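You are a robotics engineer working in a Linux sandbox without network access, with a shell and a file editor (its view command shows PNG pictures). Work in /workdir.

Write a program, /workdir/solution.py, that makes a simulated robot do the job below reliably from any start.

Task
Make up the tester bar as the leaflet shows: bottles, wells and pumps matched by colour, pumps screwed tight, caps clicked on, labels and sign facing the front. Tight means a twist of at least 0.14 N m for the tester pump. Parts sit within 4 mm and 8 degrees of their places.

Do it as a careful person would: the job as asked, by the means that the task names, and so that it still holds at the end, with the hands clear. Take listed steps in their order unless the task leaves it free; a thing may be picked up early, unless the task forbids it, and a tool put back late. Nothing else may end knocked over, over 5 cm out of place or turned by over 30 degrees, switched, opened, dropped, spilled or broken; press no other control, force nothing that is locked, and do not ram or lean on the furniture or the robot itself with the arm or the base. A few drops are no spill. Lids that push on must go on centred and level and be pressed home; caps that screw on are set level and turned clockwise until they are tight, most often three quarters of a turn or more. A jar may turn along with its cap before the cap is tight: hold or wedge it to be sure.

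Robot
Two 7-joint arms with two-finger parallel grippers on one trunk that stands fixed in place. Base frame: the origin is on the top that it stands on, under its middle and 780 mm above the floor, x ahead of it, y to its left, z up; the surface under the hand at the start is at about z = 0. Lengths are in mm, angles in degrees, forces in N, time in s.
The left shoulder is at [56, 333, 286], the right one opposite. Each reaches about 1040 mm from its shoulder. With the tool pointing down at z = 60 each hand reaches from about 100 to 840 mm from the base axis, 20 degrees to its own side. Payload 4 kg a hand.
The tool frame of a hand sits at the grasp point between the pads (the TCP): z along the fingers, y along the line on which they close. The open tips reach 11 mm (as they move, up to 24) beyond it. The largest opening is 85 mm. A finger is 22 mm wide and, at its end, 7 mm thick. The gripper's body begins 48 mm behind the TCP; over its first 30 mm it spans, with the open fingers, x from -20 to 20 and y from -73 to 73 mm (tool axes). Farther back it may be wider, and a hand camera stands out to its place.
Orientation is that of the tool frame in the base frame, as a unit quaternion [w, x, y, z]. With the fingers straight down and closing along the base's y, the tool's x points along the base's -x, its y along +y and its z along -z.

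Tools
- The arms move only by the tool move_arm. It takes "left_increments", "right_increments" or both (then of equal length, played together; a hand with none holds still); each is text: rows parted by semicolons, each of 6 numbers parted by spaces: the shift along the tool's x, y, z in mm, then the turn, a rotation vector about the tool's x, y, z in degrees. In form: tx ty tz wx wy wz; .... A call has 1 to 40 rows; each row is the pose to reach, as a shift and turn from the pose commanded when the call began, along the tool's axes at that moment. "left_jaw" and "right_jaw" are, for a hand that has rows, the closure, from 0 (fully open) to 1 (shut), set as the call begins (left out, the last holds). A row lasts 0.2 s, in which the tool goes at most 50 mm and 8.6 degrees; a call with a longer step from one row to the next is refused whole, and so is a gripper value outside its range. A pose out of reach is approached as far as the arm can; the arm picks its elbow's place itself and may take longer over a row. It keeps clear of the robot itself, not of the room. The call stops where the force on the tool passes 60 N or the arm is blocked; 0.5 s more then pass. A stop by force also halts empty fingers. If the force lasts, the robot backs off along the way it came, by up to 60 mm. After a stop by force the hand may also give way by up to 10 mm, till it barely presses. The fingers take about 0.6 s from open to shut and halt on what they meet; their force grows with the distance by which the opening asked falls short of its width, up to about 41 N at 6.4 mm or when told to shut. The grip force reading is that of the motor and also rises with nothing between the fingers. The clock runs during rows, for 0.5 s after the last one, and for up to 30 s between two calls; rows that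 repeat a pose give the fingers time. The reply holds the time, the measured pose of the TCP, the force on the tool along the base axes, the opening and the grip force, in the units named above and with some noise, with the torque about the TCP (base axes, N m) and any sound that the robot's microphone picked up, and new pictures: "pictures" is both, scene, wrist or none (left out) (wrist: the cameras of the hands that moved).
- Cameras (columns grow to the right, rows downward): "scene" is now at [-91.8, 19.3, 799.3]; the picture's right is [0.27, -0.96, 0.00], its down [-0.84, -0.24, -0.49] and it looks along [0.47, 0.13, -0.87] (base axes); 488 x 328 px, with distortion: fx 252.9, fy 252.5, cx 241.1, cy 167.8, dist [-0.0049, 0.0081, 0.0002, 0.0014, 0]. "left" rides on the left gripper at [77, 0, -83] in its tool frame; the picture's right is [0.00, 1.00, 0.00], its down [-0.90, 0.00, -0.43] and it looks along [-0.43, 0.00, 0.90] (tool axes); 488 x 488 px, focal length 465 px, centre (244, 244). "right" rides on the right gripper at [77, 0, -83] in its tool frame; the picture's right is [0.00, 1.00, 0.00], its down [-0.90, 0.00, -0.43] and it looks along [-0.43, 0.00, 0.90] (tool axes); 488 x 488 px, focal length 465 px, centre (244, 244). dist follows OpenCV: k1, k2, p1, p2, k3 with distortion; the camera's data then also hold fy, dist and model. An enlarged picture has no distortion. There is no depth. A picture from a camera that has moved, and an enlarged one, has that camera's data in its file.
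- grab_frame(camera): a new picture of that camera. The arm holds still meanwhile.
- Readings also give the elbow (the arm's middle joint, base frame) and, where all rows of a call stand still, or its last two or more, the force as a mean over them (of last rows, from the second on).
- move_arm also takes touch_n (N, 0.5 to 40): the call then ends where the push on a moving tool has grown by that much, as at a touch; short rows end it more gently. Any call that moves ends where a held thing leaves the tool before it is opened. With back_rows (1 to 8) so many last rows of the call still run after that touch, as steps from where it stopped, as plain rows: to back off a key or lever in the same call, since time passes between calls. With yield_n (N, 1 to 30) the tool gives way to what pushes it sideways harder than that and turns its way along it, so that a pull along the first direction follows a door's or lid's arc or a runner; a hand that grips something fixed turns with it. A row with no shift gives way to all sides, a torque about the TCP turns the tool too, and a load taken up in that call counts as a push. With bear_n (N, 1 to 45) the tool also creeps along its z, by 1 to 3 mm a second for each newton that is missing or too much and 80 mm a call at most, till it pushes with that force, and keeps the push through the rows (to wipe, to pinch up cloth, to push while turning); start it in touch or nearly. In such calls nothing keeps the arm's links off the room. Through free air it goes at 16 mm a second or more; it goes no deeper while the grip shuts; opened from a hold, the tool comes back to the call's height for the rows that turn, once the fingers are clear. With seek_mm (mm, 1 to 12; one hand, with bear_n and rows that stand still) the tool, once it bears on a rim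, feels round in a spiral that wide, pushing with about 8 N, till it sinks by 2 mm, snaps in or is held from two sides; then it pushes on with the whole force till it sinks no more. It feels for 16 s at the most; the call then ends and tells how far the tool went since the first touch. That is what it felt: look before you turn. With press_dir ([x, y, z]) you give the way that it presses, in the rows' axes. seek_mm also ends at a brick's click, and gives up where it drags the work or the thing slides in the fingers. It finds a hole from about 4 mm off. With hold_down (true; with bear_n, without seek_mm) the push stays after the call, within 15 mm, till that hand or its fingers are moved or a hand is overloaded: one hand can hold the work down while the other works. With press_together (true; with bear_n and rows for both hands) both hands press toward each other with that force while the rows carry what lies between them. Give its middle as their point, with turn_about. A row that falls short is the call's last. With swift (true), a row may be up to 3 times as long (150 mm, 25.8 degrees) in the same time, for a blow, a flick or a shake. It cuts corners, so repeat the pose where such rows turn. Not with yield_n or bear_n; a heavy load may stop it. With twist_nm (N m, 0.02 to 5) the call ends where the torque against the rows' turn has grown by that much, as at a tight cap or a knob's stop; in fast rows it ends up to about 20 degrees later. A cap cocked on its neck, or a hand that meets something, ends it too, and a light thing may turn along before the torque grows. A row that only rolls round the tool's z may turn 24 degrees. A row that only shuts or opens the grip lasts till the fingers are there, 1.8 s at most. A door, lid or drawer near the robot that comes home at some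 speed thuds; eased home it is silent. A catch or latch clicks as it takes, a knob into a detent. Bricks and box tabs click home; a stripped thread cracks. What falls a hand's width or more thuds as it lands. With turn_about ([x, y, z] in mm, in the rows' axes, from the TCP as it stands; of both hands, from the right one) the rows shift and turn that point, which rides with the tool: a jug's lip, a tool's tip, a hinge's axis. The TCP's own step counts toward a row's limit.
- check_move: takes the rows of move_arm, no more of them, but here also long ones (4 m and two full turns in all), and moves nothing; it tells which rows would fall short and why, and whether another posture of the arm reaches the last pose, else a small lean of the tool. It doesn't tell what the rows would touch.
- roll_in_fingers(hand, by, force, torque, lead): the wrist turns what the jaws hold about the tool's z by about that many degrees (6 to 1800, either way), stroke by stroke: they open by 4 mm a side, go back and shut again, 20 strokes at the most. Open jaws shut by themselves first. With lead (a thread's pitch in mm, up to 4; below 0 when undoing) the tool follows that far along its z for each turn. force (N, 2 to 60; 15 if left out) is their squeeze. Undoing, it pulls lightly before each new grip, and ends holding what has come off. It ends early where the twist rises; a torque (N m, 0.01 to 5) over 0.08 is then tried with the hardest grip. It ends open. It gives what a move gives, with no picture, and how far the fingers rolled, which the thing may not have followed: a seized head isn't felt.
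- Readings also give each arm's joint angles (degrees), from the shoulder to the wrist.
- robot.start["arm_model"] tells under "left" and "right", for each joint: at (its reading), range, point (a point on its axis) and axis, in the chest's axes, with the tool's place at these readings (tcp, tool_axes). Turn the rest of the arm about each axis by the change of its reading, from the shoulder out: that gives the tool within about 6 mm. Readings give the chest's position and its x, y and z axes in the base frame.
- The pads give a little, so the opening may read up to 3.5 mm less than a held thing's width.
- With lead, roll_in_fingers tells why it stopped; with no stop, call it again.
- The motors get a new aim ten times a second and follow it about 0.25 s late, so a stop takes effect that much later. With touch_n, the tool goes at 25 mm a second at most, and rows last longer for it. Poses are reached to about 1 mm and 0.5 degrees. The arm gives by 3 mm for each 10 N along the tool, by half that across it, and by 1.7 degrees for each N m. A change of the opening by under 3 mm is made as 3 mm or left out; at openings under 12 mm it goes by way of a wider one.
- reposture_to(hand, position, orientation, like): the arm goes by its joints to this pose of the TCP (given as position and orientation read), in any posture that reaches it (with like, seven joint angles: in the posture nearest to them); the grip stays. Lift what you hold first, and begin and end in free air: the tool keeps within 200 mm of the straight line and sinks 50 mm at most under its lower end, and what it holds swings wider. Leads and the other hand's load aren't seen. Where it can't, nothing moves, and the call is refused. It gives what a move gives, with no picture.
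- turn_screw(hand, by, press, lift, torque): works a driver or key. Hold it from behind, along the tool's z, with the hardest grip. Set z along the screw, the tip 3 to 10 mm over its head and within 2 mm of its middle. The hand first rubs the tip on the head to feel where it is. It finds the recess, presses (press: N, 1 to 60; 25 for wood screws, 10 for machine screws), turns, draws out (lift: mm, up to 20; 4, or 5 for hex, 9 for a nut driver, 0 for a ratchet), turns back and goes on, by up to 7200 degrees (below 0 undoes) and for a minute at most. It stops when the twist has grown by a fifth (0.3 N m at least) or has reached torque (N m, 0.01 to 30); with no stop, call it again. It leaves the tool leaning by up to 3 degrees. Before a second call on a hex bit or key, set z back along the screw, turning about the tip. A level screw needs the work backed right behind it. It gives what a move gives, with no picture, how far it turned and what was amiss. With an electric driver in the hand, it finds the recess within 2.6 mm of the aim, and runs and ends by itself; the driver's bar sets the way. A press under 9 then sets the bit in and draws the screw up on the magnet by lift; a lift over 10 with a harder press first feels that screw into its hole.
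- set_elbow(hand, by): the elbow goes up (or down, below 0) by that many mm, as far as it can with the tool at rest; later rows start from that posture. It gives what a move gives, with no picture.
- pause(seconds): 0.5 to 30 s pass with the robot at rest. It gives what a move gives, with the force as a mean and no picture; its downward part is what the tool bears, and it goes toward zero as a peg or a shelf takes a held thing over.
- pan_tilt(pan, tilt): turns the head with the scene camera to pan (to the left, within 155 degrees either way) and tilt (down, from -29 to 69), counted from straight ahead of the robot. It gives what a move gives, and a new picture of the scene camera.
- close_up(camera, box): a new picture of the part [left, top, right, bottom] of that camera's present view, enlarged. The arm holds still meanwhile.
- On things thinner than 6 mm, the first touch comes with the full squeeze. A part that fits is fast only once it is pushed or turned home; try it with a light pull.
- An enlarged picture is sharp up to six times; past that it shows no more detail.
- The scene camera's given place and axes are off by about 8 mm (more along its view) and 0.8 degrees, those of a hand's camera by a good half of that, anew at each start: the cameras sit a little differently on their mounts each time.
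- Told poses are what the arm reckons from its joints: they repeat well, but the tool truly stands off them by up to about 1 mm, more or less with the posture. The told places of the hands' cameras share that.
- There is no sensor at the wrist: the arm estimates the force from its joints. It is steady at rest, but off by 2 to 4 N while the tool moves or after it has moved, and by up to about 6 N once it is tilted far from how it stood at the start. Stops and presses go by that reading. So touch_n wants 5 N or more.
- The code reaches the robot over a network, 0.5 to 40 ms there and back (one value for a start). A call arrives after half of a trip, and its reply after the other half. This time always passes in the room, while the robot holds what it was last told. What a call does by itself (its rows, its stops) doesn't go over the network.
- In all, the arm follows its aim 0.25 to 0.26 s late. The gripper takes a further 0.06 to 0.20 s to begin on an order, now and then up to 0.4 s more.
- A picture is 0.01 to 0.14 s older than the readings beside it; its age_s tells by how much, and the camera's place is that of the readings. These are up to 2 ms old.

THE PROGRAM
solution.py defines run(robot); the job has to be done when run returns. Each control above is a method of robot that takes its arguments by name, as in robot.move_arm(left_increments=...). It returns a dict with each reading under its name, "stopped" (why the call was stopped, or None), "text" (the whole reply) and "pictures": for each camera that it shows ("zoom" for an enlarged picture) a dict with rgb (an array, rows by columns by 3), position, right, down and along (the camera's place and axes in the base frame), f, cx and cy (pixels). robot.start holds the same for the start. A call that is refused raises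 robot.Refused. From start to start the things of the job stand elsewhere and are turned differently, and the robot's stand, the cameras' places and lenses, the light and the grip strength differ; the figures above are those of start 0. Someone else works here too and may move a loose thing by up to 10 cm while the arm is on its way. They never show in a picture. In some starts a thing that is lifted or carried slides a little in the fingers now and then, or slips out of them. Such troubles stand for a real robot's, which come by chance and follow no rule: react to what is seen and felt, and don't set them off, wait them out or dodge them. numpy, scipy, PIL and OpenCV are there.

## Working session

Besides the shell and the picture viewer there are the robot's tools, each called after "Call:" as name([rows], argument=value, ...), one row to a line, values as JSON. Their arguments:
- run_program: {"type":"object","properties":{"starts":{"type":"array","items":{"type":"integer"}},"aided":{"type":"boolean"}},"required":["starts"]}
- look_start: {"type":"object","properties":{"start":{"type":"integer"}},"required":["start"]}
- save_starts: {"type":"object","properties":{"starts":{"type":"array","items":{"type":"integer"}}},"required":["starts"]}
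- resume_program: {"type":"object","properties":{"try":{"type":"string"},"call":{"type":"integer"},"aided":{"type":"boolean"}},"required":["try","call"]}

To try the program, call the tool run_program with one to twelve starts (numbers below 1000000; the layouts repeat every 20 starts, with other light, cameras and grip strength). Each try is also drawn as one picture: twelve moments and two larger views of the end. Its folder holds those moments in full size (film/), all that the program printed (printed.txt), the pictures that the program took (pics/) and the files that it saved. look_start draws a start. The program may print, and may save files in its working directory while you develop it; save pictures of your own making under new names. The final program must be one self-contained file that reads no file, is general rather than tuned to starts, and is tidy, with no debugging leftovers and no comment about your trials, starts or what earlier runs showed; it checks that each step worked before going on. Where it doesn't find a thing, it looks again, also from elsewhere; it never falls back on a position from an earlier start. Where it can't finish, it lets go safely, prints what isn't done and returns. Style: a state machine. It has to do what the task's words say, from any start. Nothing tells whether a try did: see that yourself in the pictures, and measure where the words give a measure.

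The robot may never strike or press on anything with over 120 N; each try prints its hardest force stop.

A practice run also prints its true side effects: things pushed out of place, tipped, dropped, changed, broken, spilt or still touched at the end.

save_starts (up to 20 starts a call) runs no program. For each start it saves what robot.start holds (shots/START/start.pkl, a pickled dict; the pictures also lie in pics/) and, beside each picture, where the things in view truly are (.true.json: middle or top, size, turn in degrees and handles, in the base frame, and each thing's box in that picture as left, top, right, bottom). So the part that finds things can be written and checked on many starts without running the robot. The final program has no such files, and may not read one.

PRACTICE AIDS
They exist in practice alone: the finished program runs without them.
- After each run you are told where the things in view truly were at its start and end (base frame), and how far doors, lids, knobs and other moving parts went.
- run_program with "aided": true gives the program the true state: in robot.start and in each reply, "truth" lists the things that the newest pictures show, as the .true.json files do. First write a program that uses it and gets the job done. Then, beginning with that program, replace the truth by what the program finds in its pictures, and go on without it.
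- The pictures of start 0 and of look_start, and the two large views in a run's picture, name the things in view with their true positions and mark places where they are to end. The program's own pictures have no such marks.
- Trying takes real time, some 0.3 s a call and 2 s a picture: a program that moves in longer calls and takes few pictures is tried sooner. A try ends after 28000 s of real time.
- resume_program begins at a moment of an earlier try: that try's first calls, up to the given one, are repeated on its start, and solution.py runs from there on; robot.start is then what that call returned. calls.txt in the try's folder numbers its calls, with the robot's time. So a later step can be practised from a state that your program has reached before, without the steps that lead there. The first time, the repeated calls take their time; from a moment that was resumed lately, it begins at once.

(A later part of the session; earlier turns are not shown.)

```bash
cd /workdir && cat src/p3_shapes.py src/p4_vision.py
```

```text
# ---------------------------------------------------------------- the things

@dataclass(eq=False)
class Shape:
    """What a thing looks like and how much room it takes.

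    solids: convex pieces (corners, paint) from the foot up; the paint None stands for the thing's own colour.
    rims: sharp edges (corners, paint, whether it bounds a hole, whether it faces up or down).
    blocks: (low, high, half_x, half_y, corner) for keeping clear of it.
    rests: the poses that it takes on a level top at the origin, the upright one first.
    """
    solids: list
    rims: list
    blocks: list
    rests: list
    round: bool = False
    yaw_step: float = 15.0

    def __post_init__(self):
        self.middle = np.array([0.0, 0.0, (max(self.blocks[0][0], 0) + self.blocks[-1][1]) / 2])
        balls = []
        for low, high, half_x, half_y, _ in self.blocks:
            radius = min(half_x, half_y, (high - low) / 2)
            spans = ((radius - half_x, half_x - radius), (radius - half_y, half_y - radius), (low + radius, high - radius))
            axes = [np.linspace(a, b, 1 + math.ceil((b - a) / 10)) for a, b in spans]
            balls += [(*place, radius + 2) for place in itertools.product(*axes)]
        self.balls = np.array(balls)

    def blocks_at(self, pose):
        return [block(pose, *sizes) for sizes in self.blocks]


def stack(*rings):
    return np.vstack([oval(*ring) for ring in rings])


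def lying(middle, height):
    return shift(z=height) @ turn(y=90) @ shift(z=-middle)


OVAL = 2.6
BOTTLE_HEIGHT, WELL_DEPTH, WELL_PITCH, BAR_HEIGHT = 116.0, 26.0, 78.0, 42.0
BOARD_AHEAD, SLOT_AHEAD, SLOT_DEPTH = 17.0, 55.0, 11.0
TUBE_LENGTH = 85.0

BOTTLE = Shape(
    solids=[(stack((2, 15.9, 23.8, OVAL), (90, 15.6, 23.7, OVAL), (95.8, 13.8, 20, 2.3), (101, 11, 11.5)), None),
            (stack((102, 11.7, 11.7), (116, 10.5, 10.5)), None)],
    rims=[(oval(116, 10.5, 10.5), None, False, 1), (oval(116, 8.8, 8.8), None, True, 1)],
    blocks=[(0, 91, 16, 24, 13), (91, 96, 15, 22, 13), (96, 101, 13, 17, 13), (101, 116, 11.3, 11.3, 11.3)],
    rests=[np.eye(4), lying(58, 16)])
PUMP = Shape(
    solids=[(stack((2, 15, 15), (17.1, 15, 15), (18.3, 13.8, 13.8)), None),
            (stack((18.3, 10.2, 10.2), (27, 10.2, 10.2)), 'white'),
            (stack((32, 8.3, 8.3), (46, 8.3, 8.3), (46.5, 7.8, 7.8)), 'white')],
    rims=[],
    blocks=[(-TUBE_LENGTH, 0, 2.5, 2.5, 2.5), (0, 18, 15.3, 15.3, 15.3), (18, 46, 10.3, 10.3, 10.3)],
    rests=[np.eye(4), lying(23, 15.3)], round=True)
CAP = Shape(
    solids=[(stack((0, 13.25, 13.25), (32.8, 13.25, 13.25), (33.9, 12.1, 12.1)), None)],
    rims=[], blocks=[(0, 34, 13, 13, 13)],
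    rests=[np.eye(4), lying(17, 13)], round=True)
SIGN = Shape(
    solids=[(np.vstack([rectangle(0, 2, 75), rectangle(42, 2, 75)]), None)],
    rims=[], blocks=[(0, 42, 2, 75, 0)],
    rests=[np.eye(4), lying(21, 2)], yaw_step=4.0)
WELL = Shape(
    solids=[],
    rims=[(oval(WELL_DEPTH, 20.8, 28.8, OVAL), None, False, 1), (oval(WELL_DEPTH, 18.25, 26.25, OVAL), None, True, 1)],
    blocks=[(0, WELL_DEPTH, 21, 29, 15)], rests=[np.eye(4)])
SLOT = Shape(
    solids=[],
    rims=[(rectangle(SLOT_DEPTH, 5.4, 78.75), None, False, 1), (rectangle(SLOT_DEPTH, 3.9, 77.25), None, True, 1)],
    blocks=[(0, SLOT_DEPTH, 5.5, 79, 0)], rests=[np.eye(4)])
BOARD = Shape(
    solids=[(np.vstack([rectangle(-16, 50, 160), rectangle(0, 50, 160)]), 'white')],
    rims=[], blocks=[(-16, 0, 51, 161, 0)], rests=[np.eye(4)])
LEAFLET_LEAN = turn(y=-30)
LEAFLET = Shape(
    solids=[(apply(LEAFLET_LEAN @ shift(z=152.5) @ turn(y=90), rectangle(0, 152.5, 211)), 'white')],
    rims=[], blocks=[(0, 305, 2, 211, 0)], rests=[np.eye(4)])


@dataclass(frozen=True)
class Grip:
    side: float           # that the camera is on, counted from the part's front
    height: float         # where on its axis the pads take the part
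    width: float          # between the pads
    penalty: float = 0.0
    along: float = 0.0    # how far from the middle, along y
    exact: bool = True    # the pads set the part straight, so that it can be put into its place
    endwise: bool = False  # the pads close along the part's axis, which has to lie level
    back: float = 14.0    # how far the TCP stays behind that point of the axis


@dataclass(eq=False)
class Kind:
    """How a sort of part is found, held and put in its place."""
    name: str
    shape: Shape
    patch: tuple          # bounds for the area of its patch of paint in a picture
    grips: list
    shut_to: float        # the opening asked to hold it
    most_lean: float      # of the tool against its axis when it is put in
    seat: float           # the height of its foot over the well's floor once it is put in
    entry: float          # how far over that it meets the place's rim
    leftover: float       # the most that may be missing to the seat
    play: float           # how far it may be off to the side and still go in
    flips: tuple = ()     # turns that leave its outline as it is; the first swaps its front and its back
    face: np.ndarray = None   # points of the print on its front


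ALL_ROUND = range(0, 360, 20)
BOTTLES = Kind(
    'bottle', BOTTLE, patch=(500, 7500),
    grips=[Grip(side, height, width, penalty + more, exact=width == 32) for height, penalty in ((65, 0), (81, 8))
           for side, width, more in ((90, 32, 0), (270, 32, 0), (0, 48, 12), (180, 48, 12))],
    shut_to=0, most_lean=53, seat=0, entry=WELL_DEPTH, leftover=14, play=2.4, flips=(turn(z=180),),
    face=np.mgrid[15.5:16, -10:10:9j, 56:78:12j].reshape(3, -1).T)
PUMPS = Kind(
    'pump', PUMP, patch=(100, 1100), grips=[Grip(side, 11, 30) for side in ALL_ROUND],
    shut_to=0, most_lean=53, seat=107, entry=9 + TUBE_LENGTH, leftover=4.5, play=1.2)
CAPS = Kind(
    'cap', CAP, patch=(250, 2500),
    grips=[Grip(side, 19, 26.5) for side in ALL_ROUND]
    + [Grip(side, 17, 34, 15, exact=False, endwise=True, back=19) for side in ALL_ROUND],
    shut_to=22, most_lean=53, seat=119, entry=29, leftover=5.5, play=1.2, flips=(shift(z=34) @ turn(y=180),))
SIGNS = Kind(
    'sign', SIGN, patch=(250, 9000),
    grips=[Grip(side, height, 4, height - 28, along) for side in (90, 270) for height in (28, 37, 41) for along in (0, -8)],
    shut_to=0, most_lean=22, seat=0, entry=SLOT_DEPTH, leftover=7, play=2.0,
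    flips=(turn(z=180), shift(z=42) @ turn(x=180), shift(z=42) @ turn(y=180)),
    face=np.mgrid[2:3, -60:60:40j, 15:33:9j].reshape(3, -1).T)
# For passing a sign that lies flat or stands on its head from one hand to the other.
GIVING_GRIPS = [Grip(side + lean, 21, 42, abs(lean) + 4 * (abs(along) != 48), along, endwise=True, back=19 + abs(lean) / 4.5)
                for side in (0, 180) for lean in (0, 12, -12, 24, -24, 36, -36) for along in (-62, -48, -20, 20, 48, 62)]
GIVING_GRIPS += [Grip(side, 14, 4, 0, along) for side in (90, 270) for along in (-48, 48)]
TAKING_GRIPS = [Grip(side, 28, 4, abs(along) / 5, along) for side in (90, 270) for along in (0, -30, 30)]
STEPS = (BOTTLES, PUMPS, CAPS, SIGNS)
THREAD_PITCH, THREAD_TRAVEL = 3.2, 5.0


@dataclass(eq=False)
class Part:
    kind: Kind
    colour: str
    pose: np.ndarray = None     # None while it isn't known where it is
    former: np.ndarray = None   # its last known pose
    views: list = field(default_factory=list)   # those that show it at this pose
    oriented: bool = False      # its front or its open end has been made out
    loose: bool = True

    def __str__(self):
        return '%s %s' % (self.colour, self.kind.name)

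    @property
    def shape(self):
        return self.kind.shape

    @property
    def paint(self):
        return 'tinted' if self.kind is PUMPS else self.colour

    @property
    def pieces(self):
        return [(self.shape, self.paint, np.eye(4))]

    @property
    def middle(self):
        return apply(self.former if self.pose is None else self.pose, self.shape.middle)

    def lose(self):
        self.former, self.pose, self.views, self.oriented, self.loose = self.pose, None, [], False, True


# ---------------------------------------------------------------- seeing

# Each paint as ranges of log(red / green) and log(green / blue), with the softness of their ends.
PAINTS = {
    'brown': ((0.09, 0.33), (0.21, 0.80), 0.05),
    'orange': ((0.40, 2.0), (0.24, 4.0), 0.10),
    'yellow': ((0.16, 0.38), (0.72, 4.0), 0.08),
    'green': ((-4.0, -0.25), (0.14, 4.0), 0.10),
    'red': ((0.35, 4.0), (-0.4, 0.2), 0.10),
    'blue': ((-0.17, -0.045), (-0.14, 0.01), 0.04),
    'white': ((-0.05, 0.06), (-0.06, 0.07), 0.05),
}
COLOURS = ('brown', 'orange', 'yellow', 'green')
MOUNT_SPREAD = np.array([4.5, 4.5, 7.0, 0.45, 0.45, 0.45])
VIEW_SPREAD = [0.25, 0.25, 0.4]


def sample(image, pixels):
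    """The image's values at pixel places of any shape."""
    grid = np.asarray(pixels - 0.5, np.float32).reshape(len(pixels), -1, 2)
    values = cv2.remap(image, grid, None, cv2.INTER_LINEAR, borderMode=cv2.BORDER_REPLICATE)
    return values.reshape(pixels.shape[:-1] + image.shape[2:])


def convex_outline(pixels):
    return cv2.convexHull(pixels.astype(np.float32), returnPoints=False)[:, 0]


def inside(polygon, pixels, margin):
    """Which pixels lie within `margin` of a convex polygon."""
    sides = np.roll(polygon, -1, 0) - polygon
    outward = sides[:, ::-1] * [1, -1] / (np.linalg.norm(sides, axis=1)[:, None] + 1e-9)
    return (pixels @ outward.T - (polygon * outward).sum(1)).max(1) < margin


class View:
    """A picture of a hand's camera, with the place that it was taken from."""

    def __init__(self, arm, picture):
        self.arm, self.tool = arm, arm.pose
        self.told = shift(*picture['position'])
        axes = np.array([picture['right'], picture['down'], picture['along']], float).T
        self.told[:3, :3] = Rotation.from_matrix(axes).as_matrix()
        self.focal, self.centre = picture['f'], np.array([picture['cx'], picture['cy']])
        self.rgb = cv2.GaussianBlur(np.asarray(picture['rgb'], np.float32), (0, 0), 0.8)
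        self.fingers = np.zeros(self.rgb.shape[:2], np.uint8)
        balls = hand_balls(arm.opening)
        balls = balls[balls[:, 2] > -60]
        centres = apply(self.tool, balls[:, :3])
        for centre, pixel, radius in zip(centres, self.project(centres), balls[:, 3]):
            cv2.circle(self.fingers, tuple(int(v) for v in pixel), int((radius + 2.5) * self.scale(centre)), 1, -1)
        self.hidden, self.maps = self.fingers, {}

    @property
    def camera(self):
        return self.told @ from_step(self.arm.mount)

    def project(self, points, camera=None):
        local = apply(inverse(self.camera if camera is None else camera), points)
        return local[..., :2] / np.maximum(local[..., 2:], 5.0) * self.focal + self.centre

    def scale(self, point):
        """Pixels to a millimetre at a point."""
        return self.focal / max(apply(inverse(self.camera), point)[2], 5.0)

    def on_level(self, pixel, height):
        """The point at a height that a pixel shows."""
        camera = self.camera
        ray = camera[:3, :3] @ np.r_[(np.asarray(pixel) - self.centre) / self.focal, 1.0]
        return camera[:3, 3] + ray * (height - camera[2, 3]) / min(ray[2], -0.1)

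    def shows(self, pixels, border=4):
        """Which pixels lie in the picture and aren't covered."""
        size = np.array(self.hidden.shape[::-1])
        column, row = np.clip(pixels, 0, size - 1).astype(int).T
        return ((pixels > border) & (pixels < size - border)).all(-1) & (self.hidden[row, column] == 0)

    def cover(self, things):
        """Leaves out what the fingers and some things (shape, pose) cover."""
        self.hidden = self.fingers.copy()
        for shape, pose in things:
            for corners, _ in shape.solids:
                pixels = np.clip(self.project(apply(pose, corners)), -3000, 3000)
                polygon = pixels[convex_outline(pixels)].astype(np.int32)
                cv2.fillConvexPoly(self.hidden, polygon, 1)
                cv2.polylines(self.hidden, [polygon], True, 1, 5)

    def chroma(self):
        """log(red / green) and log(green / blue) of each pixel, with the camera's cast taken out."""
        logs = np.log(self.rgb / self.arm.white + 12.0)
        return logs[..., :2] - logs[..., 1:]

    def likeness(self, paint):
        """How much each pixel looks like a paint, from 0 to 1; 'tinted' is any colour of the wells."""
        key = (paint, tuple(self.arm.white))
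        if key not in self.maps:
            self.maps[key] = (np.minimum(sum(self.likeness(colour) for colour in COLOURS), 1) if paint == 'tinted'
                              else self.paint_map(paint))
        return self.maps[key]

    def paint_map(self, paint):
        *ranges, softness = PAINTS[paint]
        low, high = np.array(ranges, np.float32).T
        chroma, light = self.chroma(), self.rgb[..., 1] + 1
        likeness = np.clip(np.minimum(chroma - low, high - chroma) / softness + 0.5, 0, 1).prod(2)
        if paint == 'white':
            likeness *= np.clip(3 * light / np.median(light) - 1.5, 0, 1)
        if paint == 'blue':  # the mat has nearly the caps' hue: they are lighter and a little bluer
            mat = (likeness > 0.5) & (self.fingers == 0)
            hue, level = -0.02, 0.65 * np.median(light)
            if mat.mean() > 0.12:
                hue, level = np.percentile(chroma[mat, 1], 60), np.percentile(light[mat], 55)
            bluer = np.clip((hue - cv2.blur(chroma[..., 1], (5, 5))) / 0.04, -1, 1.3)
            likeness *= np.clip(1.5 * (bluer + np.log(light / level) / 0.4) - 0.8, 0, 1)
        return likeness.astype(np.float32)

    def edge_field(self):
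        """The direction of the edges as a vector of twice their angle, of length near 1 where they are clear."""
        if 'edges' not in self.maps:
            logs = np.log(self.rgb + 25.0)
            across, down = cv2.Sobel(logs, -1, 1, 0) / 8, cv2.Sobel(logs, -1, 0, 1) / 8
            xx, yy, xy = (cv2.GaussianBlur((a * b).sum(2), (0, 0), 1.0)
                          for a, b in ((across, across), (down, down), (across, down)))
            self.maps['edges'] = np.dstack([xx - yy, 2 * xy]) / (xx + yy + 0.035 ** 2)[..., None]
        return self.maps['edges']


class Outline:
    """The edges that a thing shows in a view: points in its frame, their pixels, normals and paints."""

    def __init__(self, view, shape, colour, pose, spacing=4.0):
        self.view = view
        camera = inverse(pose) @ view.camera
        eye = camera[2, 3]
        loops = []
        for corners, paint in shape.solids:
            pixels = view.project(corners, camera)
            order = convex_outline(pixels)
            loops.append((corners[order], pixels[order], paint or colour, 1.0))
        bodies = [(corners[:, 2].mean(), pixels, paint) for corners, pixels, paint, _ in loops]
        for corners, paint, hole, facing in shape.rims:
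            if (eye - corners[0, 2]) * facing > 10:
                pixels = view.project(corners, camera)
                order = convex_outline(pixels)
                loops.append((corners[order], pixels[order], paint or colour, -1.0 if hole else 1.0))
        points, normals, paints = [np.zeros((0, 3))], [np.zeros((0, 2))], []
        for index, (corners, pixels, paint, sense) in enumerate(loops):
            sides = np.roll(pixels, -1, 0) - pixels
            lengths = np.linalg.norm(sides, axis=1) + 1e-9
            ends = np.cumsum(lengths)
            count = int(np.clip(ends[-1] / spacing, 8, 160))
            along = (np.arange(count) + 0.5) * ends[-1] / count
            side = np.searchsorted(ends, along)
            share = (1 - (ends[side] - along) / lengths[side])[:, None]
            places = pixels[side] + sides[side] * share
            keep = view.shows(places)
            for other, (level, polygon, other_paint) in enumerate(bodies if index < len(bodies) else []):
                if other != index and (other_paint == paint or abs(level - eye) < abs(bodies[index][0] - eye)):
                    keep &= ~inside(polygon, places, 0.5)
            points.append((corners[side] + (np.roll(corners, -1, 0) - corners)[side] * share)[keep])
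            normals.append((sides[side, ::-1] * [sense, -sense] / lengths[side, None])[keep])
            paints += [paint] * int(keep.sum())
        self.points, self.normals, self.paints = np.vstack(points), np.vstack(normals), np.array(paints)
        self.pixels = view.project(self.points, camera)
        self.scale = view.scale(apply(pose, shape.middle))

    def painted(self, places):
        """The likeness to each point's own paint at pixel places, one row to a point."""
        result = np.zeros(places.shape[:-1], np.float32)
        for paint in set(self.paints):
            chosen = self.paints == paint
            result[chosen] = sample(self.view.likeness(paint), places[chosen])
        return result

    def agreement(self, offsets):
        """For each offset in pixels: how well the edges are there, the paint within them, and the paint without."""
        places = self.pixels[:, None] + offsets
        step = self.normals[:, None] * max(1.3, 1.2 * self.scale)
        across, down = self.normals.T
        doubled = np.c_[across ** 2 - down ** 2, 2 * across * down]
        edges = (sample(self.view.edge_field(), places) * doubled[:, None]).sum(2).mean(0)
        return edges, self.painted(places - step).mean(0), self.painted(places + 2 * step).mean(0)

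    def merit(self, offsets):
        if len(self.points) < 12:
            return np.zeros(len(offsets))
        edges, within, without = self.agreement(offsets)
        return 0.55 * edges + 0.45 * within - 0.15 * without

    def find_edges(self, reach):
        """Where the picture's edges lie along the normals, within `reach` pixels, and how clear each is."""
        step = max(0.5, reach / 24)
        offsets = np.arange(-math.ceil(reach / step) - 2, math.ceil(reach / step) + 3) * step
        places = self.pixels[:, None] + self.normals[:, None] * offsets[:, None]
        tangents = self.normals[:, None, ::-1] * [1, -1]
        profile = sum(sample(self.view.rgb, places + tangents * k) for k in (-1.2, 0, 1.2)) / 3
        slope = np.linalg.norm(profile[:, 2:] - profile[:, :-2], axis=2) / (2 * step)
        places, offsets, side = places[:, 1:-1], offsets[1:-1], self.normals[:, None] * 2.0
        fitting = np.clip(0.6 + self.painted(places - side) - 0.7 * self.painted(places + side), 0.15, None)
        peaks = (slope[:, 1:-1] >= slope[:, :-2]) & (slope[:, 1:-1] >= slope[:, 2:])
        worth = (np.sqrt(slope) * fitting * np.exp(-0.5 * (offsets / reach) ** 2))[:, 1:-1] * peaks
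        rows, best = np.arange(len(slope)), worth.argmax(1) + 1
        before, peak, after = (slope[rows, best + k] for k in (-1, 0, 1))
        found = offsets[best] + step * np.clip(0.5 * (before - after) / np.minimum(before - 2 * peak + after, -1e-6), -1, 1)
        return self.pixels + self.normals * found[:, None], peaks.any(1) * np.clip((peak - 1.5) / 4, 0, 1)


def offset_grid(span, count):
    steps = np.linspace(-span, span, count)
    return np.stack(np.meshgrid(steps, steps), -1).reshape(-1, 2)


def sightings(pieces, pose, views, reach, search):
    """The edges near the outlines of pieces: (view's index, outline, points, edges, clearness, reach in pixels)."""
    seen = []
    for index, view in enumerate(views):
        outlines = [(Outline(view, shape, colour, pose @ place), place) for shape, colour, place in pieces]
        outlines = [(outline, place) for outline, place in outlines if len(outline.points) > 3]
        offset = np.zeros(2)
        if search and outlines:
            offsets = offset_grid(search * outlines[0][0].scale, 1 + 2 * round(search * 1.3))
            offset = offsets[sum(outline.merit(offsets) * len(outline.points) for outline, _ in outlines).argmax()]
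        for outline, place in outlines:
            outline.pixels += offset
            pixels = max(1.6, reach * outline.scale)
            seen.append((index, outline, apply(place, outline.points), *outline.find_edges(pixels), pixels))
    return seen


def fit(pieces, pose, slack, views, reach=2.5, search=0.0, calibrate=False):
    """Moves a pose until the outlines of its pieces (shape, colour, place) lie on the edges in the views.

    `slack` tells how far the pose may be off along and about the axes of a frame: (frame, six spreads).
    The outlines are first slid to their best place within `search` mm; edges are then sought within `reach` mm.
    With `calibrate`, the place of the views' camera on its hand is corrected too.
    Each view may be a little off by itself, and its edges a little wide or narrow.
    """
    frame, spreads = slack
    local = inverse(frame) @ pose
    spreads = np.maximum(np.r_[spreads, MOUNT_SPREAD * calibrate, VIEW_SPREAD * len(views)], 1e-4)
    free = np.flatnonzero(spreads[:12] > 1e-3)
    state = np.zeros(len(spreads))
    state[6:12] = views[0].arm.mount * calibrate

    def misses_at(values, view, outline, points, edges):
        camera = view.told @ from_step(values[6:12]) if calibrate else view.camera
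        pixels = view.project(apply(frame @ from_step(values[:6]) @ local, points), camera)
        return ((pixels - edges) * outline.normals).sum(1)

    for stage, share in enumerate((1.0, 1.0, 0.6, 0.4, 0.25)):
        seen = sightings(pieces, pose, views, reach * share, search if stage == 0 else 0)
        for step in range(4):
            normal, pull = np.diag(spreads ** -2.0), state * spreads ** -2.0
            for index, outline, points, edges, weights, pixels in seen:
                given, own = (views[index], outline, points, edges), slice(12 + 3 * index, 15 + 3 * index)
                misses = misses_at(state, *given)
                slopes = np.zeros((len(points), len(state)))
                for k in free:
                    slopes[:, k] = (misses_at(state[:12] + 0.01 * np.eye(12)[k], *given) - misses) / 0.01
                slopes[:, own] = np.c_[outline.normals * (outline.scale + 1.0), np.ones(len(points))]
                misses += slopes[:, own] @ state[own]
                if stage or step:
                    weights = weights / (1 + (misses / max(0.6, 0.35 * pixels)) ** 2) ** 1.5
                normal += slopes.T @ (slopes * weights[:, None])
                pull += slopes.T @ (misses * weights)
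            state -= np.linalg.solve(normal, pull)
        pose = frame @ from_step(state[:6]) @ local
        if calibrate:
            views[0].arm.mount = state[6:12].copy()
    return pose


def resting_slack(shape, pose, across, height):
    """The slack of a thing that rests on a level top."""
    yaw = 0.0 if shape.round and slant(pose) < 5 else 15.0
    return shift(*apply(pose, shape.middle)), (across, across, height, 0, 0, yaw)


def merit(view, shape, colour, pose):
    """How well a view bears out a thing at a pose, from 0 to 1."""
    outline = Outline(view, shape, colour, pose, spacing=3.0)
    if len(outline.points) < 12:
        return 0.0
    edges, clearness = outline.find_edges(max(3.0, 1.5 * outline.scale))
    misses = ((edges - outline.pixels) * outline.normals).sum(1) / (0.45 + 0.2 * outline.scale)
    close = np.mean(np.sqrt(clearness) * np.exp(-0.5 * misses ** 2))
    return float(math.sqrt(close * max(outline.merit(np.zeros((1, 2)))[0], 0)))


def seeds(view, paint, level, areas):
    """The middles of the patches of a paint whose area in square mm lies between two bounds, the largest first."""
    mask = ((view.likeness(paint) > 0.5) & (view.hidden == 0)).astype(np.uint8)
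    mask = cv2.morphologyEx(cv2.morphologyEx(mask, cv2.MORPH_CLOSE, np.ones((3, 3))), cv2.MORPH_OPEN, np.ones((2, 2)))
    _, _, boxes, middles = cv2.connectedComponentsWithStats(mask)
    found = []
    for area, middle in zip(boxes[1:, cv2.CC_STAT_AREA], middles[1:] + 0.5):
        area /= view.scale(view.on_level(middle, level)) ** 2
        if areas[0] < area < areas[1]:
            found.append((area, middle))
    return [middle for _, middle in sorted(found, key=lambda item: -item[0])]


def match(view, shape, colour, pixel, levels):
    """The pose in which a shape, resting at one of the levels, best explains the picture near a pixel: (merit, pose)."""
    guesses = []
    for level, (index, rest) in itertools.product(levels, enumerate(shape.rests)):
        span = 1 if shape.round and index == 0 else 180 if index == 0 or shape in (CAP, SIGN) else 360
        middle = apply(rest, shape.middle)
        spot = view.on_level(pixel, level + middle[2])
        offsets = offset_grid(22 * view.scale(spot), 23)
        best = (0.0, None)
        for yaw in np.arange(0, span, shape.yaw_step):
            stance = turn(z=yaw) @ shift(*-middle) @ rest
            merits = Outline(view, shape, colour, shift(*spot) @ stance, spacing=6.0).merit(offsets)
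            if merits.max() > best[0]:
                best = merits.max(), shift(*view.on_level(pixel + offsets[merits.argmax()], spot[2])) @ stance
        guesses.append(best)
    guesses.sort(key=lambda guess: -guess[0])
    results = [(0.0, None)]
    for rough, pose in guesses[:3]:
        if rough > max(0.25, 0.75 * guesses[0][0]):
            pose = fit([(shape, colour, np.eye(4))], pose, resting_slack(shape, pose, 5, 0), [view], 3.0)
            results.append((merit(view, shape, colour, pose), pose))
    return max(results, key=lambda result: result[0])
```

```bash
cd /workdir && cat src/p5_world.py src/p6_plan.py
```

```text
# ---------------------------------------------------------------- what is where

MAT = 8.0
WELL_FLOOR = MAT + BAR_HEIGHT - WELL_DEPTH
RACK = MAT + TUBE_LENGTH + 5
SURE, PLAUSIBLE = 0.56, 0.45
# log(red / green) and log(green / blue) of the wells, in the order of COLOURS
WELL_CHROMA = np.array([[0.14, 0.3], [0.56, 0.5], [0.24, 0.8], [-0.6, 0.6]])


def well_place(index):
    return shift(y=(index - 1.5) * WELL_PITCH)


WELL_PIECES = [(WELL, 'tinted', well_place(index)) for index in range(4)]
BAR_PIECES = [(BOARD, 'white', shift(BOARD_AHEAD)), (SLOT, 'white', shift(SLOT_AHEAD))] + WELL_PIECES


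def balance_white(view):
    """Takes the camera's cast from the lightest part of a view, which is the bar's board or the leaflet."""
    pixels = view.rgb[view.fingers == 0]
    pixels = pixels[pixels.max(1) < 250]
    lightest = pixels[pixels.min(1) >= np.percentile(pixels.min(1), 90)]
    view.arm.white = np.median(lightest / lightest[:, 1:2], 0).astype(np.float32)


def find_bar(view):
    """The bar's pose from four wells in a row, or None. Its x points to the front, its origin is on the wells' floor."""
    matches = [match(view, WELL, 'tinted', pixel, [WELL_FLOOR])
               for pixel in seeds(view, 'tinted', WELL_FLOOR + WELL_DEPTH, (200, 3500))[:20]]
    wells = [pose[:3, 3] for quality, pose in matches if quality > 0.3]
    best = (20.0, None)
    for left, right in itertools.permutations(wells, 2):
        misfit = abs(np.linalg.norm(left - right) - 3 * WELL_PITCH) / 2
        misfit += sum(min(np.linalg.norm(left + (right - left) * share - well) for well in wells) for share in (1 / 3, 2 / 3))
        if left[1] > right[1] and misfit < best[0]:
            best = misfit, shift(*(left + right) / 2) @ turn(z=heading(left - right) + 90)
    return best[1]


def well_colours(view, bar):
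    rim = oval(WELL_DEPTH, 19.5, 27.5, OVAL)
    chroma = np.array([np.median(sample(view.chroma(), view.project(apply(bar @ well_place(index), rim))), 0)
                       for index in range(4)])
    order = min(itertools.permutations(range(4)), key=lambda order: ((chroma - WELL_CHROMA[list(order)]) ** 2).sum())
    return [COLOURS[index] for index in order]


def collar_colour(views, pose):
    points = apply(pose, np.vstack([oval(18, 12.5, 12.5), oval(12, 14, 14)]))
    votes = {colour: sum(sample(view.likeness(colour), view.project(points)).mean() for view in views) for colour in COLOURS}
    votes['brown'] *= 0.6
    return max(votes, key=votes.get)


def print_evidence(view, part, pose):
    """From -1 for a plain face to 1 for a printed one, on the front of a part at a pose."""
    pixels = view.project(apply(pose, part.kind.face))
    pixels = pixels[view.shows(pixels)]
    if len(pixels) < 0.4 * len(part.kind.face):
        return 0.0
    return 1 - 2 * float(sample(view.likeness(part.colour), pixels).mean())


def reads_upright(view, pose):
    """Whether the sign's large red letters lie on the left of its face, as they do when it is the right way up."""
    left, right = sample(view.likeness('red'), view.project(apply(pose, SIGNS.face))).reshape(2, -1).mean(1)
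    return left > right


def hollow_evidence(view, pose):
    """From -1 for a closed end to 1 for an open one, at the foot of a cap at a pose: a wall's end shows as a ring."""
    rings = np.array([view.project(apply(pose, oval(0, radius, radius))) for radius in np.arange(9.0, 12.1, 0.25)])
    light = np.log(sample(view.rgb[..., 1], rings) + 8)
    steps = (light[4:] - light[:-4]).max(0)
    return float(np.clip(np.median(steps) / 0.07 - 1, -1, 1))


def on_mat(view, shape, pose):
    """Whether a view shows the blue-grey mat around a thing."""
    covered = view.hidden
    view.cover([(shape, pose)])
    pixels = view.project(apply(shift(*apply(pose, shape.middle)[:2]), stack(*((MAT, size, size) for size in (20, 30, 40)))))
    shown, view.hidden = view.shows(pixels), covered
    red, blue = sample(view.chroma(), pixels).T
    return (shown & (abs(red + 0.12) < 0.1) & (abs(blue) < 0.15)).sum() > 0.3 * shown.sum()


def lowest(shape, pose):
    return min(apply(pose, corners)[:, 2].min() for corners, _ in shape.solids)


class World:
    """What is known of the bar, the parts and the things around them."""

    def __init__(self, arms):
        self.arms = arms
        self.bar, self.leaflet, self.colours = None, None, None
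        self.parts = [Part(kind, colour) for kind in (BOTTLES, PUMPS) for colour in COLOURS]
        self.parts += [Part(CAPS, 'blue') for _ in range(4)] + [Part(SIGNS, 'red')]
        self.fixtures, self.clutter = [], []

    def known(self, without=None):
        return [part for part in self.parts if part.pose is not None and part is not without]

    def blocks(self, without=None, floor=MAT):
        blocks = [block(np.eye(4), -100, floor, 3000, 3000)] + self.fixtures
        blocks += [block(shift(-55), 0, 200, 55, 55, 55), block(shift(-90), 0, 900, 55, 55, 55)]
        for arm in self.arms:
            blocks += [block(shift(*arm.shoulder[:2]), 0, 250, 56, 56, 56), block(shift(*arm.shoulder[:2]), 250, 700, 63, 63, 63)]
        if self.bar is None:
            return blocks + [block(np.eye(4), 0, 275, 3000, 3000)]
        shelf, wall = (self.bar @ shift(-behind - 200, 0, -WELL_FLOOR) for behind in (270, 400))
        blocks += [block(shelf, 0, 280, 200, 1500), block(wall, 0, 1500, 200, 1500)]
        for shape, _, place in BAR_PIECES:
            blocks += shape.blocks_at(self.bar @ place)
        easel, width = (self.bar @ shift(-55, 0, -WELL_FLOOR), 330) if self.leaflet is None else (self.leaflet, 213)
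        blocks += [block(easel @ LEAFLET_LEAN @ shift(-12), 0, 307, 14, width), block(easel @ shift(-165), 0, 266, 30, width),
                   block(easel @ shift(-110), 0, 60, 80, width)]
        for part in self.known(without):
            blocks += part.shape.blocks_at(part.pose)
        return blocks

    def margins(self):
        """Room for what isn't known: beyond the kit's ends, and around the places where bottles were lost from sight."""
        spots = [part.middle for part in self.parts if part.kind is BOTTLES and part.pose is None and part.former is not None]
        ends = [] if self.bar is None else [self.bar @ shift(0, along, -WELL_FLOOR) for along in (-720, 870)]
        return ([block(shift(*spot[:2]), 0, MAT + BOTTLE_HEIGHT, 130, 130, 130) for spot in spots]
                + [block(end, 0, 100, 600, 300) for end in ends])

    def lane(self, start, goal, ahead):
        """Corners for a load's way between two points that runs `ahead` of the wells and keeps off the leaflet."""
        legs, sides = [], []
        for depth, along, _ in apply(inverse(self.bar), [start, goal]):
            sides.append(int(np.sign(along) * (abs(along) > 195)))
            legs.append([(-20, 230 * sides[-1])] * bool(sides[-1] and depth < -20) + [(ahead, np.clip(along, -190, 190))])
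        return [apply(self.bar, [*corner, 0])[:2] for corner in legs[0] + legs[1][::-1] if sides[0] != sides[1]]

    def locate_leaflet(self, views):
        """Seeks the leaflet behind the bar. Until it is found, a wide space there counts as taken."""
        def support(pose):
            outlines = [Outline(view, LEAFLET, None, pose, spacing=8.0) for view in views]
            return sum(len(outline.points) * np.dot([1, 1, -1], outline.agreement(np.zeros((1, 2))))[0]
                       for outline in outlines if len(outline.points))

        pose = self.bar @ shift(-70, 0, -WELL_FLOOR)
        pose = max((pose @ shift(x) @ turn(z=yaw) for x in range(-60, 36, 3) for yaw in range(-8, 9)), key=support)
        pose = max((pose @ shift(y=y) for y in range(-130, 130, 2)), key=support)
        pose = fit([(LEAFLET, None, np.eye(4))], pose, (pose, (5, 5, 0, 0, 0, 2)), views, 4.0)
        if np.mean(sorted(merit(view, LEAFLET, None, pose) for view in views)[-3:]) > PLAUSIBLE:
            self.leaflet = pose

    def note_clutter(self, view):
        """Coloured things that are no parts are kept clear of, where there is a choice."""
        self.hide_known(view)
        mask = cv2.morphologyEx(((view.likeness('tinted') > 0.5) & (view.hidden == 0)).astype(np.uint8),
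                                cv2.MORPH_OPEN, np.ones((15, 15)))
        for contour in cv2.findContours(mask, cv2.RETR_EXTERNAL, cv2.CHAIN_APPROX_SIMPLE)[0]:
            corners = np.array([view.on_level(pixel, 45)[:2] for pixel in contour[:, 0]], np.float32)
            middle, size, angle = cv2.minAreaRect(corners)
            if size[0] * size[1] > 700:
                self.clutter.append(block(shift(*middle) @ turn(z=angle), 0, 80, size[0] / 2, size[1] / 2))

    def hide_known(self, view):
        things = [(part.shape, part.pose) for part in self.known()]
        view.cover(things + ([] if self.leaflet is None else [(LEAFLET, self.leaflet)]))

    def hide_nearer(self, view, point, without=()):
        """Leaves out of a view the parts that stand between the camera and a point."""
        eye = view.camera[:3, 3]
        view.cover([(part.shape, part.pose) for part in self.known() if part not in without
                    and np.linalg.norm(part.middle - eye) < np.linalg.norm(point - eye) + 15])

    def in_sight(self, part, view):
        """Whether enough of a part's outline is in a view to judge it."""
        self.hide_nearer(view, part.middle, [part])
        if not view.shows(view.project(part.middle[None]), 30)[0]:
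            return False
        shown = len(Outline(view, part.shape, part.paint, part.pose).points)
        view.hidden = np.zeros_like(view.hidden)
        whole = len(Outline(view, part.shape, part.paint, part.pose).points)
        self.hide_nearer(view, part.middle, [part])
        return shown > 0.6 * whole

    def refine(self, part, height_slack):
        """Fits a part to the views that show it; one that is near the mat, the table or the rack rests on it."""
        free = fit(part.pieces, part.pose, resting_slack(part.shape, part.pose, 2, height_slack), part.views, 1.8)
        foot = free[2, 3] if slant(free) < 5 else lowest(part.shape, free)
        ray = apply(free, part.shape.middle) - part.views[-1].camera[:3, 3]
        options = []
        for level, bonus in ((MAT, 0.3 * on_mat(part.views[-1], part.shape, free)), (0.0, 0.03), (RACK, 0.0)):
            if abs(level - foot) < 12:
                pose = shift(*ray * (level - foot) / ray[2]) @ free
                pose = fit(part.pieces, pose, resting_slack(part.shape, pose, 3, 0), part.views, 1.8)
                options.append((bonus + np.mean([merit(view, part.shape, part.paint, pose) for view in part.views]), pose))
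        part.pose = max(options, key=lambda option: option[0], default=(0, free))[1]

    def allow_lean(self, part, tips=(0,)):
        """Lets a part lean on something, where its views bear that out better than resting level."""
        def support(pose):
            return np.mean(sorted(merit(view, part.shape, part.paint, pose) for view in part.views)[-3:])

        middle, leaning = shift(*part.shape.middle), []
        for tip in tips:
            pose = part.pose @ middle @ turn(y=tip) @ inverse(middle)
            for reach, search in ((4.0, 8.0), (2.0, 0.0)):
                pose = fit(part.pieces, pose, (pose @ middle, (6, 6, 6, 8, 8, 0 if part.shape.round else 8)), part.views, reach, search)
            leaning.append(pose)
        best = max(leaning, key=support)
        distance, angle = difference(part.pose @ middle, best @ middle)
        if support(best) > support(part.pose) + 0.03 and (distance > 2.5 or angle > 3):
            part.pose = best

    def confirm(self, part, view):
        """Whether a view shows a loose part about where it was; its pose is then brought up to date."""
        self.hide_nearer(view, part.middle, [part])
        pose = fit(part.pieces, part.pose, resting_slack(part.shape, part.pose, 4, 0), [view], 2.0, 6.0)
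        if merit(view, part.shape, part.paint, pose) < PLAUSIBLE:
            return False
        distance, angle = difference(pose, part.pose)
        earlier = [old for old in part.views if old.arm is view.arm and distance < 2.5 and angle < 8]
        part.pose, part.views = pose, earlier[-2:] + [view]
        if part.former is None:
            self.refine(part, 1.5 if earlier else 0)
        return True

    def candidates(self, kind, views):
        """What looks like a missing part of a kind in each of two views: (merit, part)."""
        colours = {part.colour for part in self.parts if part.kind is kind and part.pose is None}
        paints = ['white'] * (kind is PUMPS) + sorted(colours)
        levels = [MAT, WELL_FLOOR + kind.seat] + [RACK] * (kind in (PUMPS, CAPS))
        found = []
        for view, other in (views, views[::-1]):
            self.hide_known(view)
            starts = [(paint, pixel) for paint in paints for pixel in seeds(view, paint, 90 if kind in (PUMPS, CAPS) else 35, kind.patch)[:8]]
            view.hidden, other.hidden = view.fingers, other.fingers
            for colour, pixel in starts:
                part = Part(kind, colour, views=list(views))
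                quality, part.pose = match(view, part.shape, part.paint, pixel, levels)
                if quality < PLAUSIBLE or any(np.linalg.norm(part.middle - twin.middle) < 12 for _, twin in found):
                    continue
                ray = part.middle - view.camera[:3, 3]
                slid = [shift(*ray * rise / ray[2]) @ part.pose for rise in np.arange(-12, 26, 2.0)]
                part.pose = max(slid, key=lambda pose: Outline(other, part.shape, part.paint, pose).merit(np.zeros((1, 2)))[0])
                self.refine(part, 5)
                self.allow_lean(part)
                merits = [merit(each, part.shape, part.paint, part.pose) for each in views]
                if min(merits) > PLAUSIBLE and np.mean(merits) > SURE:
                    part.colour = collar_colour(views, part.pose) if kind is PUMPS else colour
                    found.append((np.mean(merits), part))
        return found

    def identify(self, pairs):
        """Gives the missing parts the poses at which pairs of views show them."""
        for kind in STEPS:
            if all(part.pose is not None for part in self.parts if part.kind is kind):
                continue
            found = [entry for views in pairs for entry in self.candidates(kind, views)]
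            for _, seen in sorted(found, key=lambda entry: -entry[0]):
                missing = [part for part in self.parts if part.pose is None and (part.kind, part.colour) == (kind, seen.colour)]
                if missing and all(np.linalg.norm(part.middle - seen.middle) > 15 for part in self.known()):
                    part = missing[0]
                    poses = [seen.pose] + [seen.pose @ flip for flip in kind.flips if part.former is not None]
                    part.pose = min(poses, key=lambda pose: difference(pose, seen.pose if part.former is None else part.former)[1])
                    part.views = seen.views
                    if kind is PUMPS and slant(seen.pose) < 5 and abs(seen.pose[2, 3] - RACK) < 12:
                        self.fixtures.append(block(shift(*seen.pose[:2, 3]), 0, min(seen.pose[2, 3], RACK), 38, 38))
                    if kind is SIGNS and slant(seen.pose) < 5 and part.former is None:  # its holder
                        self.fixtures.append(block(seen.pose, 0, 12, 7.5, 52))


# ---------------------------------------------------------------- choosing grips

LEANS = (0, 8, 15, 22, 30, 37, 45, 53, 60, 75, 90, 105, 120, 135, 150, 165, 180)
HOVER = 75.0
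PICK_GAP, RELEASE_GAP = 16.0, 9.0
STROKES = (120.0, 60.0)
MEETING_SPOTS = [(ahead, along, 170) for ahead in (0, -60) for along in (270, 310)]   # in the bar's frame


@dataclass
class Plan:
    cost: float
    arm: Arm
    grip: Grip
    hold: np.ndarray            # the tool in the part's frame
    target: np.ndarray = None   # where the part goes
    final: bool = True          # False if it is only set down on the way
    taker: 'Plan' = None        # for the other hand, if that takes the part over in the air


def hold_on(shape, grip, lean):
    """The tool's pose in a part's frame. Leaning, it takes a small part with less of the pads, to keep their corners up."""
    pads = shift(0, grip.along, grip.height)
    if grip.endwise:
        return pads @ downward(grip.side, 90) @ turn(z=lean) @ shift(z=-grip.back)
    corners = 0 if lean == 0 or not shape.round else 2 if abs(lean) < 10 else 5
    return pads @ downward(grip.side, lean) @ shift(z=-grip.back - corners)


class Planner:
    """Weighs poses of the hands against the arms' reach and the things around, with one part left out."""

    def __init__(self, world, active, part=None, failures=()):
        self.world, self.active, self.part, self.failures = world, active, part, failures
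        floor = MAT if part is None or part.pose is None else min(MAT, lowest(part.shape, part.pose))
        self.solid = Obstacles(world.blocks(part, floor))
        self.doubtful = Obstacles(world.clutter) if world.clutter else None
        self.hands = {}

    def cost_at(self, arm, tool, opening, lift=0.0):
        """What speaks against a pose that is reached from `lift` above; infinite if it can't be."""
        leeway = arm.leeway(tool)
        if leeway >= 0 and lift:
            leeway = min(leeway, arm.leeway(raised(tool, lift)))
        if leeway < 0:
            return math.inf
        if opening not in self.hands:
            balls = hand_balls(opening)
            self.hands[opening] = balls[balls[:, 2] > -15], balls[balls[:, 2] <= -15]
        tips, rest = self.hands[opening]
        tip_gap, gap = self.solid.clearance(tool, tips), self.solid.clearance(tool, rest)
        if tip_gap < 1.0 or gap < 2.0:
            return math.inf
        cost = 5 * math.exp(-tip_gap / 3) + 22 * math.exp(-gap / 7) + 6 * math.exp(-leeway / 3)
        if self.doubtful:
            cost += 25 * math.exp(-max(self.doubtful.clearance(tool, rest), -8) / 8)
        for failed_arm, pose in self.failures:
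            distance, angle = difference(pose, tool)
            cost += 30 * (failed_arm is arm and distance < 25 and angle < 25)
        return cost

    def switch_cost(self, arm):
        return 0.0 if arm is self.active else 8.0

    def best_pose(self, options, opening):
        """The best of (penalty, arm, pose) for an empty hand: (arm, pose)."""
        costs = [penalty + self.switch_cost(arm) + self.cost_at(arm, pose, opening) for penalty, arm, pose in options]
        if min(costs) == math.inf:
            raise Trouble('no hand gets there')
        return options[int(np.argmin(costs))][1:]

    def placing(self, plan, targets, lift):
        """The best of the part's (penalty, target) for a plan's hold: (cost, target)."""
        best = (math.inf, None)
        for penalty, target in targets:
            tool = target @ plan.hold
            cost = penalty + 0.2 * (180 - slant(tool))
            if slant(tool) > 120 and cost < best[0]:
                cost += self.cost_at(plan.arm, tool, plan.grip.width + RELEASE_GAP, lift)
                best = (cost, target) if cost < best[0] else best
        return best

    def picking(self, pose, arm, grips, lean):
        """The best plan for taking the part at a pose with one of some grips, or None."""
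        lift = TUBE_LENGTH + 30 if self.part.kind is PUMPS and slant(pose) < 45 else HOVER
        plans = []
        for grip in grips:
            hold = hold_on(self.part.shape, grip, lean)
            tool = pose @ hold
            if slant(tool) > 120 and abs(tool[2, 1]) < 0.45 and (abs(lean) == 90 or not grip.endwise):
                cost = grip.penalty + 0.2 * (180 - slant(tool)) + 40 * abs(tool[2, 1]) + self.switch_cost(arm)
                plans.append(Plan(cost + self.cost_at(arm, tool, grip.width + PICK_GAP, lift), arm, grip, hold, final=False))
        return min((plan for plan in plans if plan.cost < math.inf), key=lambda plan: plan.cost, default=None)

    def transfer(self, pose, targets, final):
        """The best way for one hand to take the part from a pose to one of some (penalty, target), or None."""
        kind, best = self.part.kind, None
        lift = max(HOVER, kind.entry + 35) if final else HOVER
        grips = [grip for grip in kind.grips if grip.exact or not final]
        groups = [list(group) for _, group in itertools.groupby(grips, lambda grip: grip.width if kind.shape.round else grip)]
        for size in LEANS:
            if final and (size > kind.most_lean or best and 0.4 * size > best.cost):
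                break
            for lean, arm, group in itertools.product({size, -size}, self.world.arms, groups):
                plan, least = self.picking(pose, arm, group, lean), best.cost if best else math.inf
                if plan and plan.cost < least:
                    cost, plan.target = self.placing(plan, targets, lift)
                    plan.cost, plan.final = plan.cost + cost, final
                    best = plan if plan.cost < least else best
        return best

    def handing_over(self):
        """The best way for one hand to pass the sign to the other, which stands it on the mat; or None."""
        places, best = [(0.0, place) for place in self.resting_places()], None
        for (arm, other), grip, lean in itertools.product(itertools.permutations(self.world.arms), GIVING_GRIPS, (90, -90, 135, -135)):
            plan = self.picking(self.part.pose, arm, [grip], lean)
            if plan is None or best and plan.cost > best.cost:
                continue
            for spot, roll in itertools.product(MEETING_SPOTS, range(0, 360, 90)):
                tool = shift(*apply(self.world.bar, spot)) @ downward(90 * arm.sign, 45) @ turn(z=roll)
                target = tool @ inverse(plan.hold)
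                for taking, slope in itertools.product(TAKING_GRIPS, (0, 45, -45)):
                    taker = Plan(0.0, other, taking, hold_on(SIGN, taking, slope), final=False)
                    second = target @ taker.hold
                    if second[1, 2] * arm.sign > 0.6 and Obstacles(hand_blocks(tool)).clearance(second, hand_balls(30)) > 3:
                        cost, taker.target = self.placing(taker, places, HOVER) if slant(second) > 120 else (math.inf, None)
                        cost += plan.cost + taking.penalty + self.cost_at(arm, tool, grip.width) + self.cost_at(other, second, 4 + PICK_GAP)
                        if cost < (best.cost if best else math.inf):
                            best = Plan(cost, arm, grip, plan.hold, target, False, taker)
        return best

    def resting_places(self):
        """Poses for setting the part down on the free mat beyond the bar's inner end."""
        shape, bar = self.part.shape, self.world.bar
        spots = [apply(bar, [ahead, along, MAT - WELL_FLOOR]) for along in (280, 260, 300, 240, 320) for ahead in (15, 0, 35)]
        probe = np.array([[0, 0, 30.0, 0]])
        things = Obstacles(self.world.blocks(self.part, -100) + self.world.clutter)
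        spot = max(spots, key=lambda place: min(things.clearance(shift(*place), probe), 95))
        rests = shape.rests[1:] if self.part.kind is PUMPS else shape.rests[:1] if self.part.kind is SIGNS else shape.rests
        poses = [shift(*spot) @ turn(z=heading(bar[:2, 0]) + yaw) @ rest for rest in rests
                 for yaw in ([0] if shape.round and slant(rest) == 0 else (0, 180, 90, 270, 45, 225))]
        return [pose for pose in poses if things.clearance(pose, shape.balls) > 8]

    def spun(self, pose):
        """The poses that are as good as a given one."""
        return [pose @ turn(z=yaw) for yaw in ALL_ROUND] if self.part.shape.round else [pose]

    def route(self, goal, stops):
        """The first transfer that brings the part to its goal with so many stops on the mat, or None."""
        targets, final, places = [(0.0, pose) for pose in self.spun(goal)], True, self.resting_places() if stops else []
        for _ in range(stops):
            onward = [(self.transfer(place, targets, final), place) for place in places]
            targets = [(plan.cost + 10, pose) for plan, place in onward if plan for pose in self.spun(place)]
            final, places = False, [place for plan, place in onward if plan is None]
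        return self.transfer(self.part.pose, targets, final) if targets else None

    def screwing(self, pose):
        """A plan for a clockwise stroke about a pump's axis, and the stroke's length."""
        best = (Plan(math.inf, None, None, None), 0)
        for size, stroke in itertools.product(LEANS[:6], STROKES):
            for lean, arm, grip in itertools.product({size, -size}, self.world.arms, PUMPS.grips):
                cost = 0.6 * size + (STROKES[0] - stroke) / 6 + self.switch_cost(arm)
                if cost > best[0].cost:
                    continue
                hold = hold_on(PUMP, grip, lean)
                tools = [pose @ turn(z=-angle) @ hold for angle in np.arange(0, stroke + 1, 20)]
                if min(arm.leeway(raised(tool, -THREAD_TRAVEL)) for tool in tools) >= 0:
                    rolls = [arm.angles_for(tool)[6] for tool in tools]
                    cost += max(self.cost_at(arm, tool, grip.width + PICK_GAP, HOVER) for tool in tools)
                    cost += abs(rolls[0] - arm.angles[6]) / 200
                    if np.ptp(rolls) < 180 and cost < best[0].cost:
                        best = Plan(cost, arm, grip, hold), stroke
        if best[0].arm is None:
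            raise Trouble('no hand can turn the pump')
        return best
```

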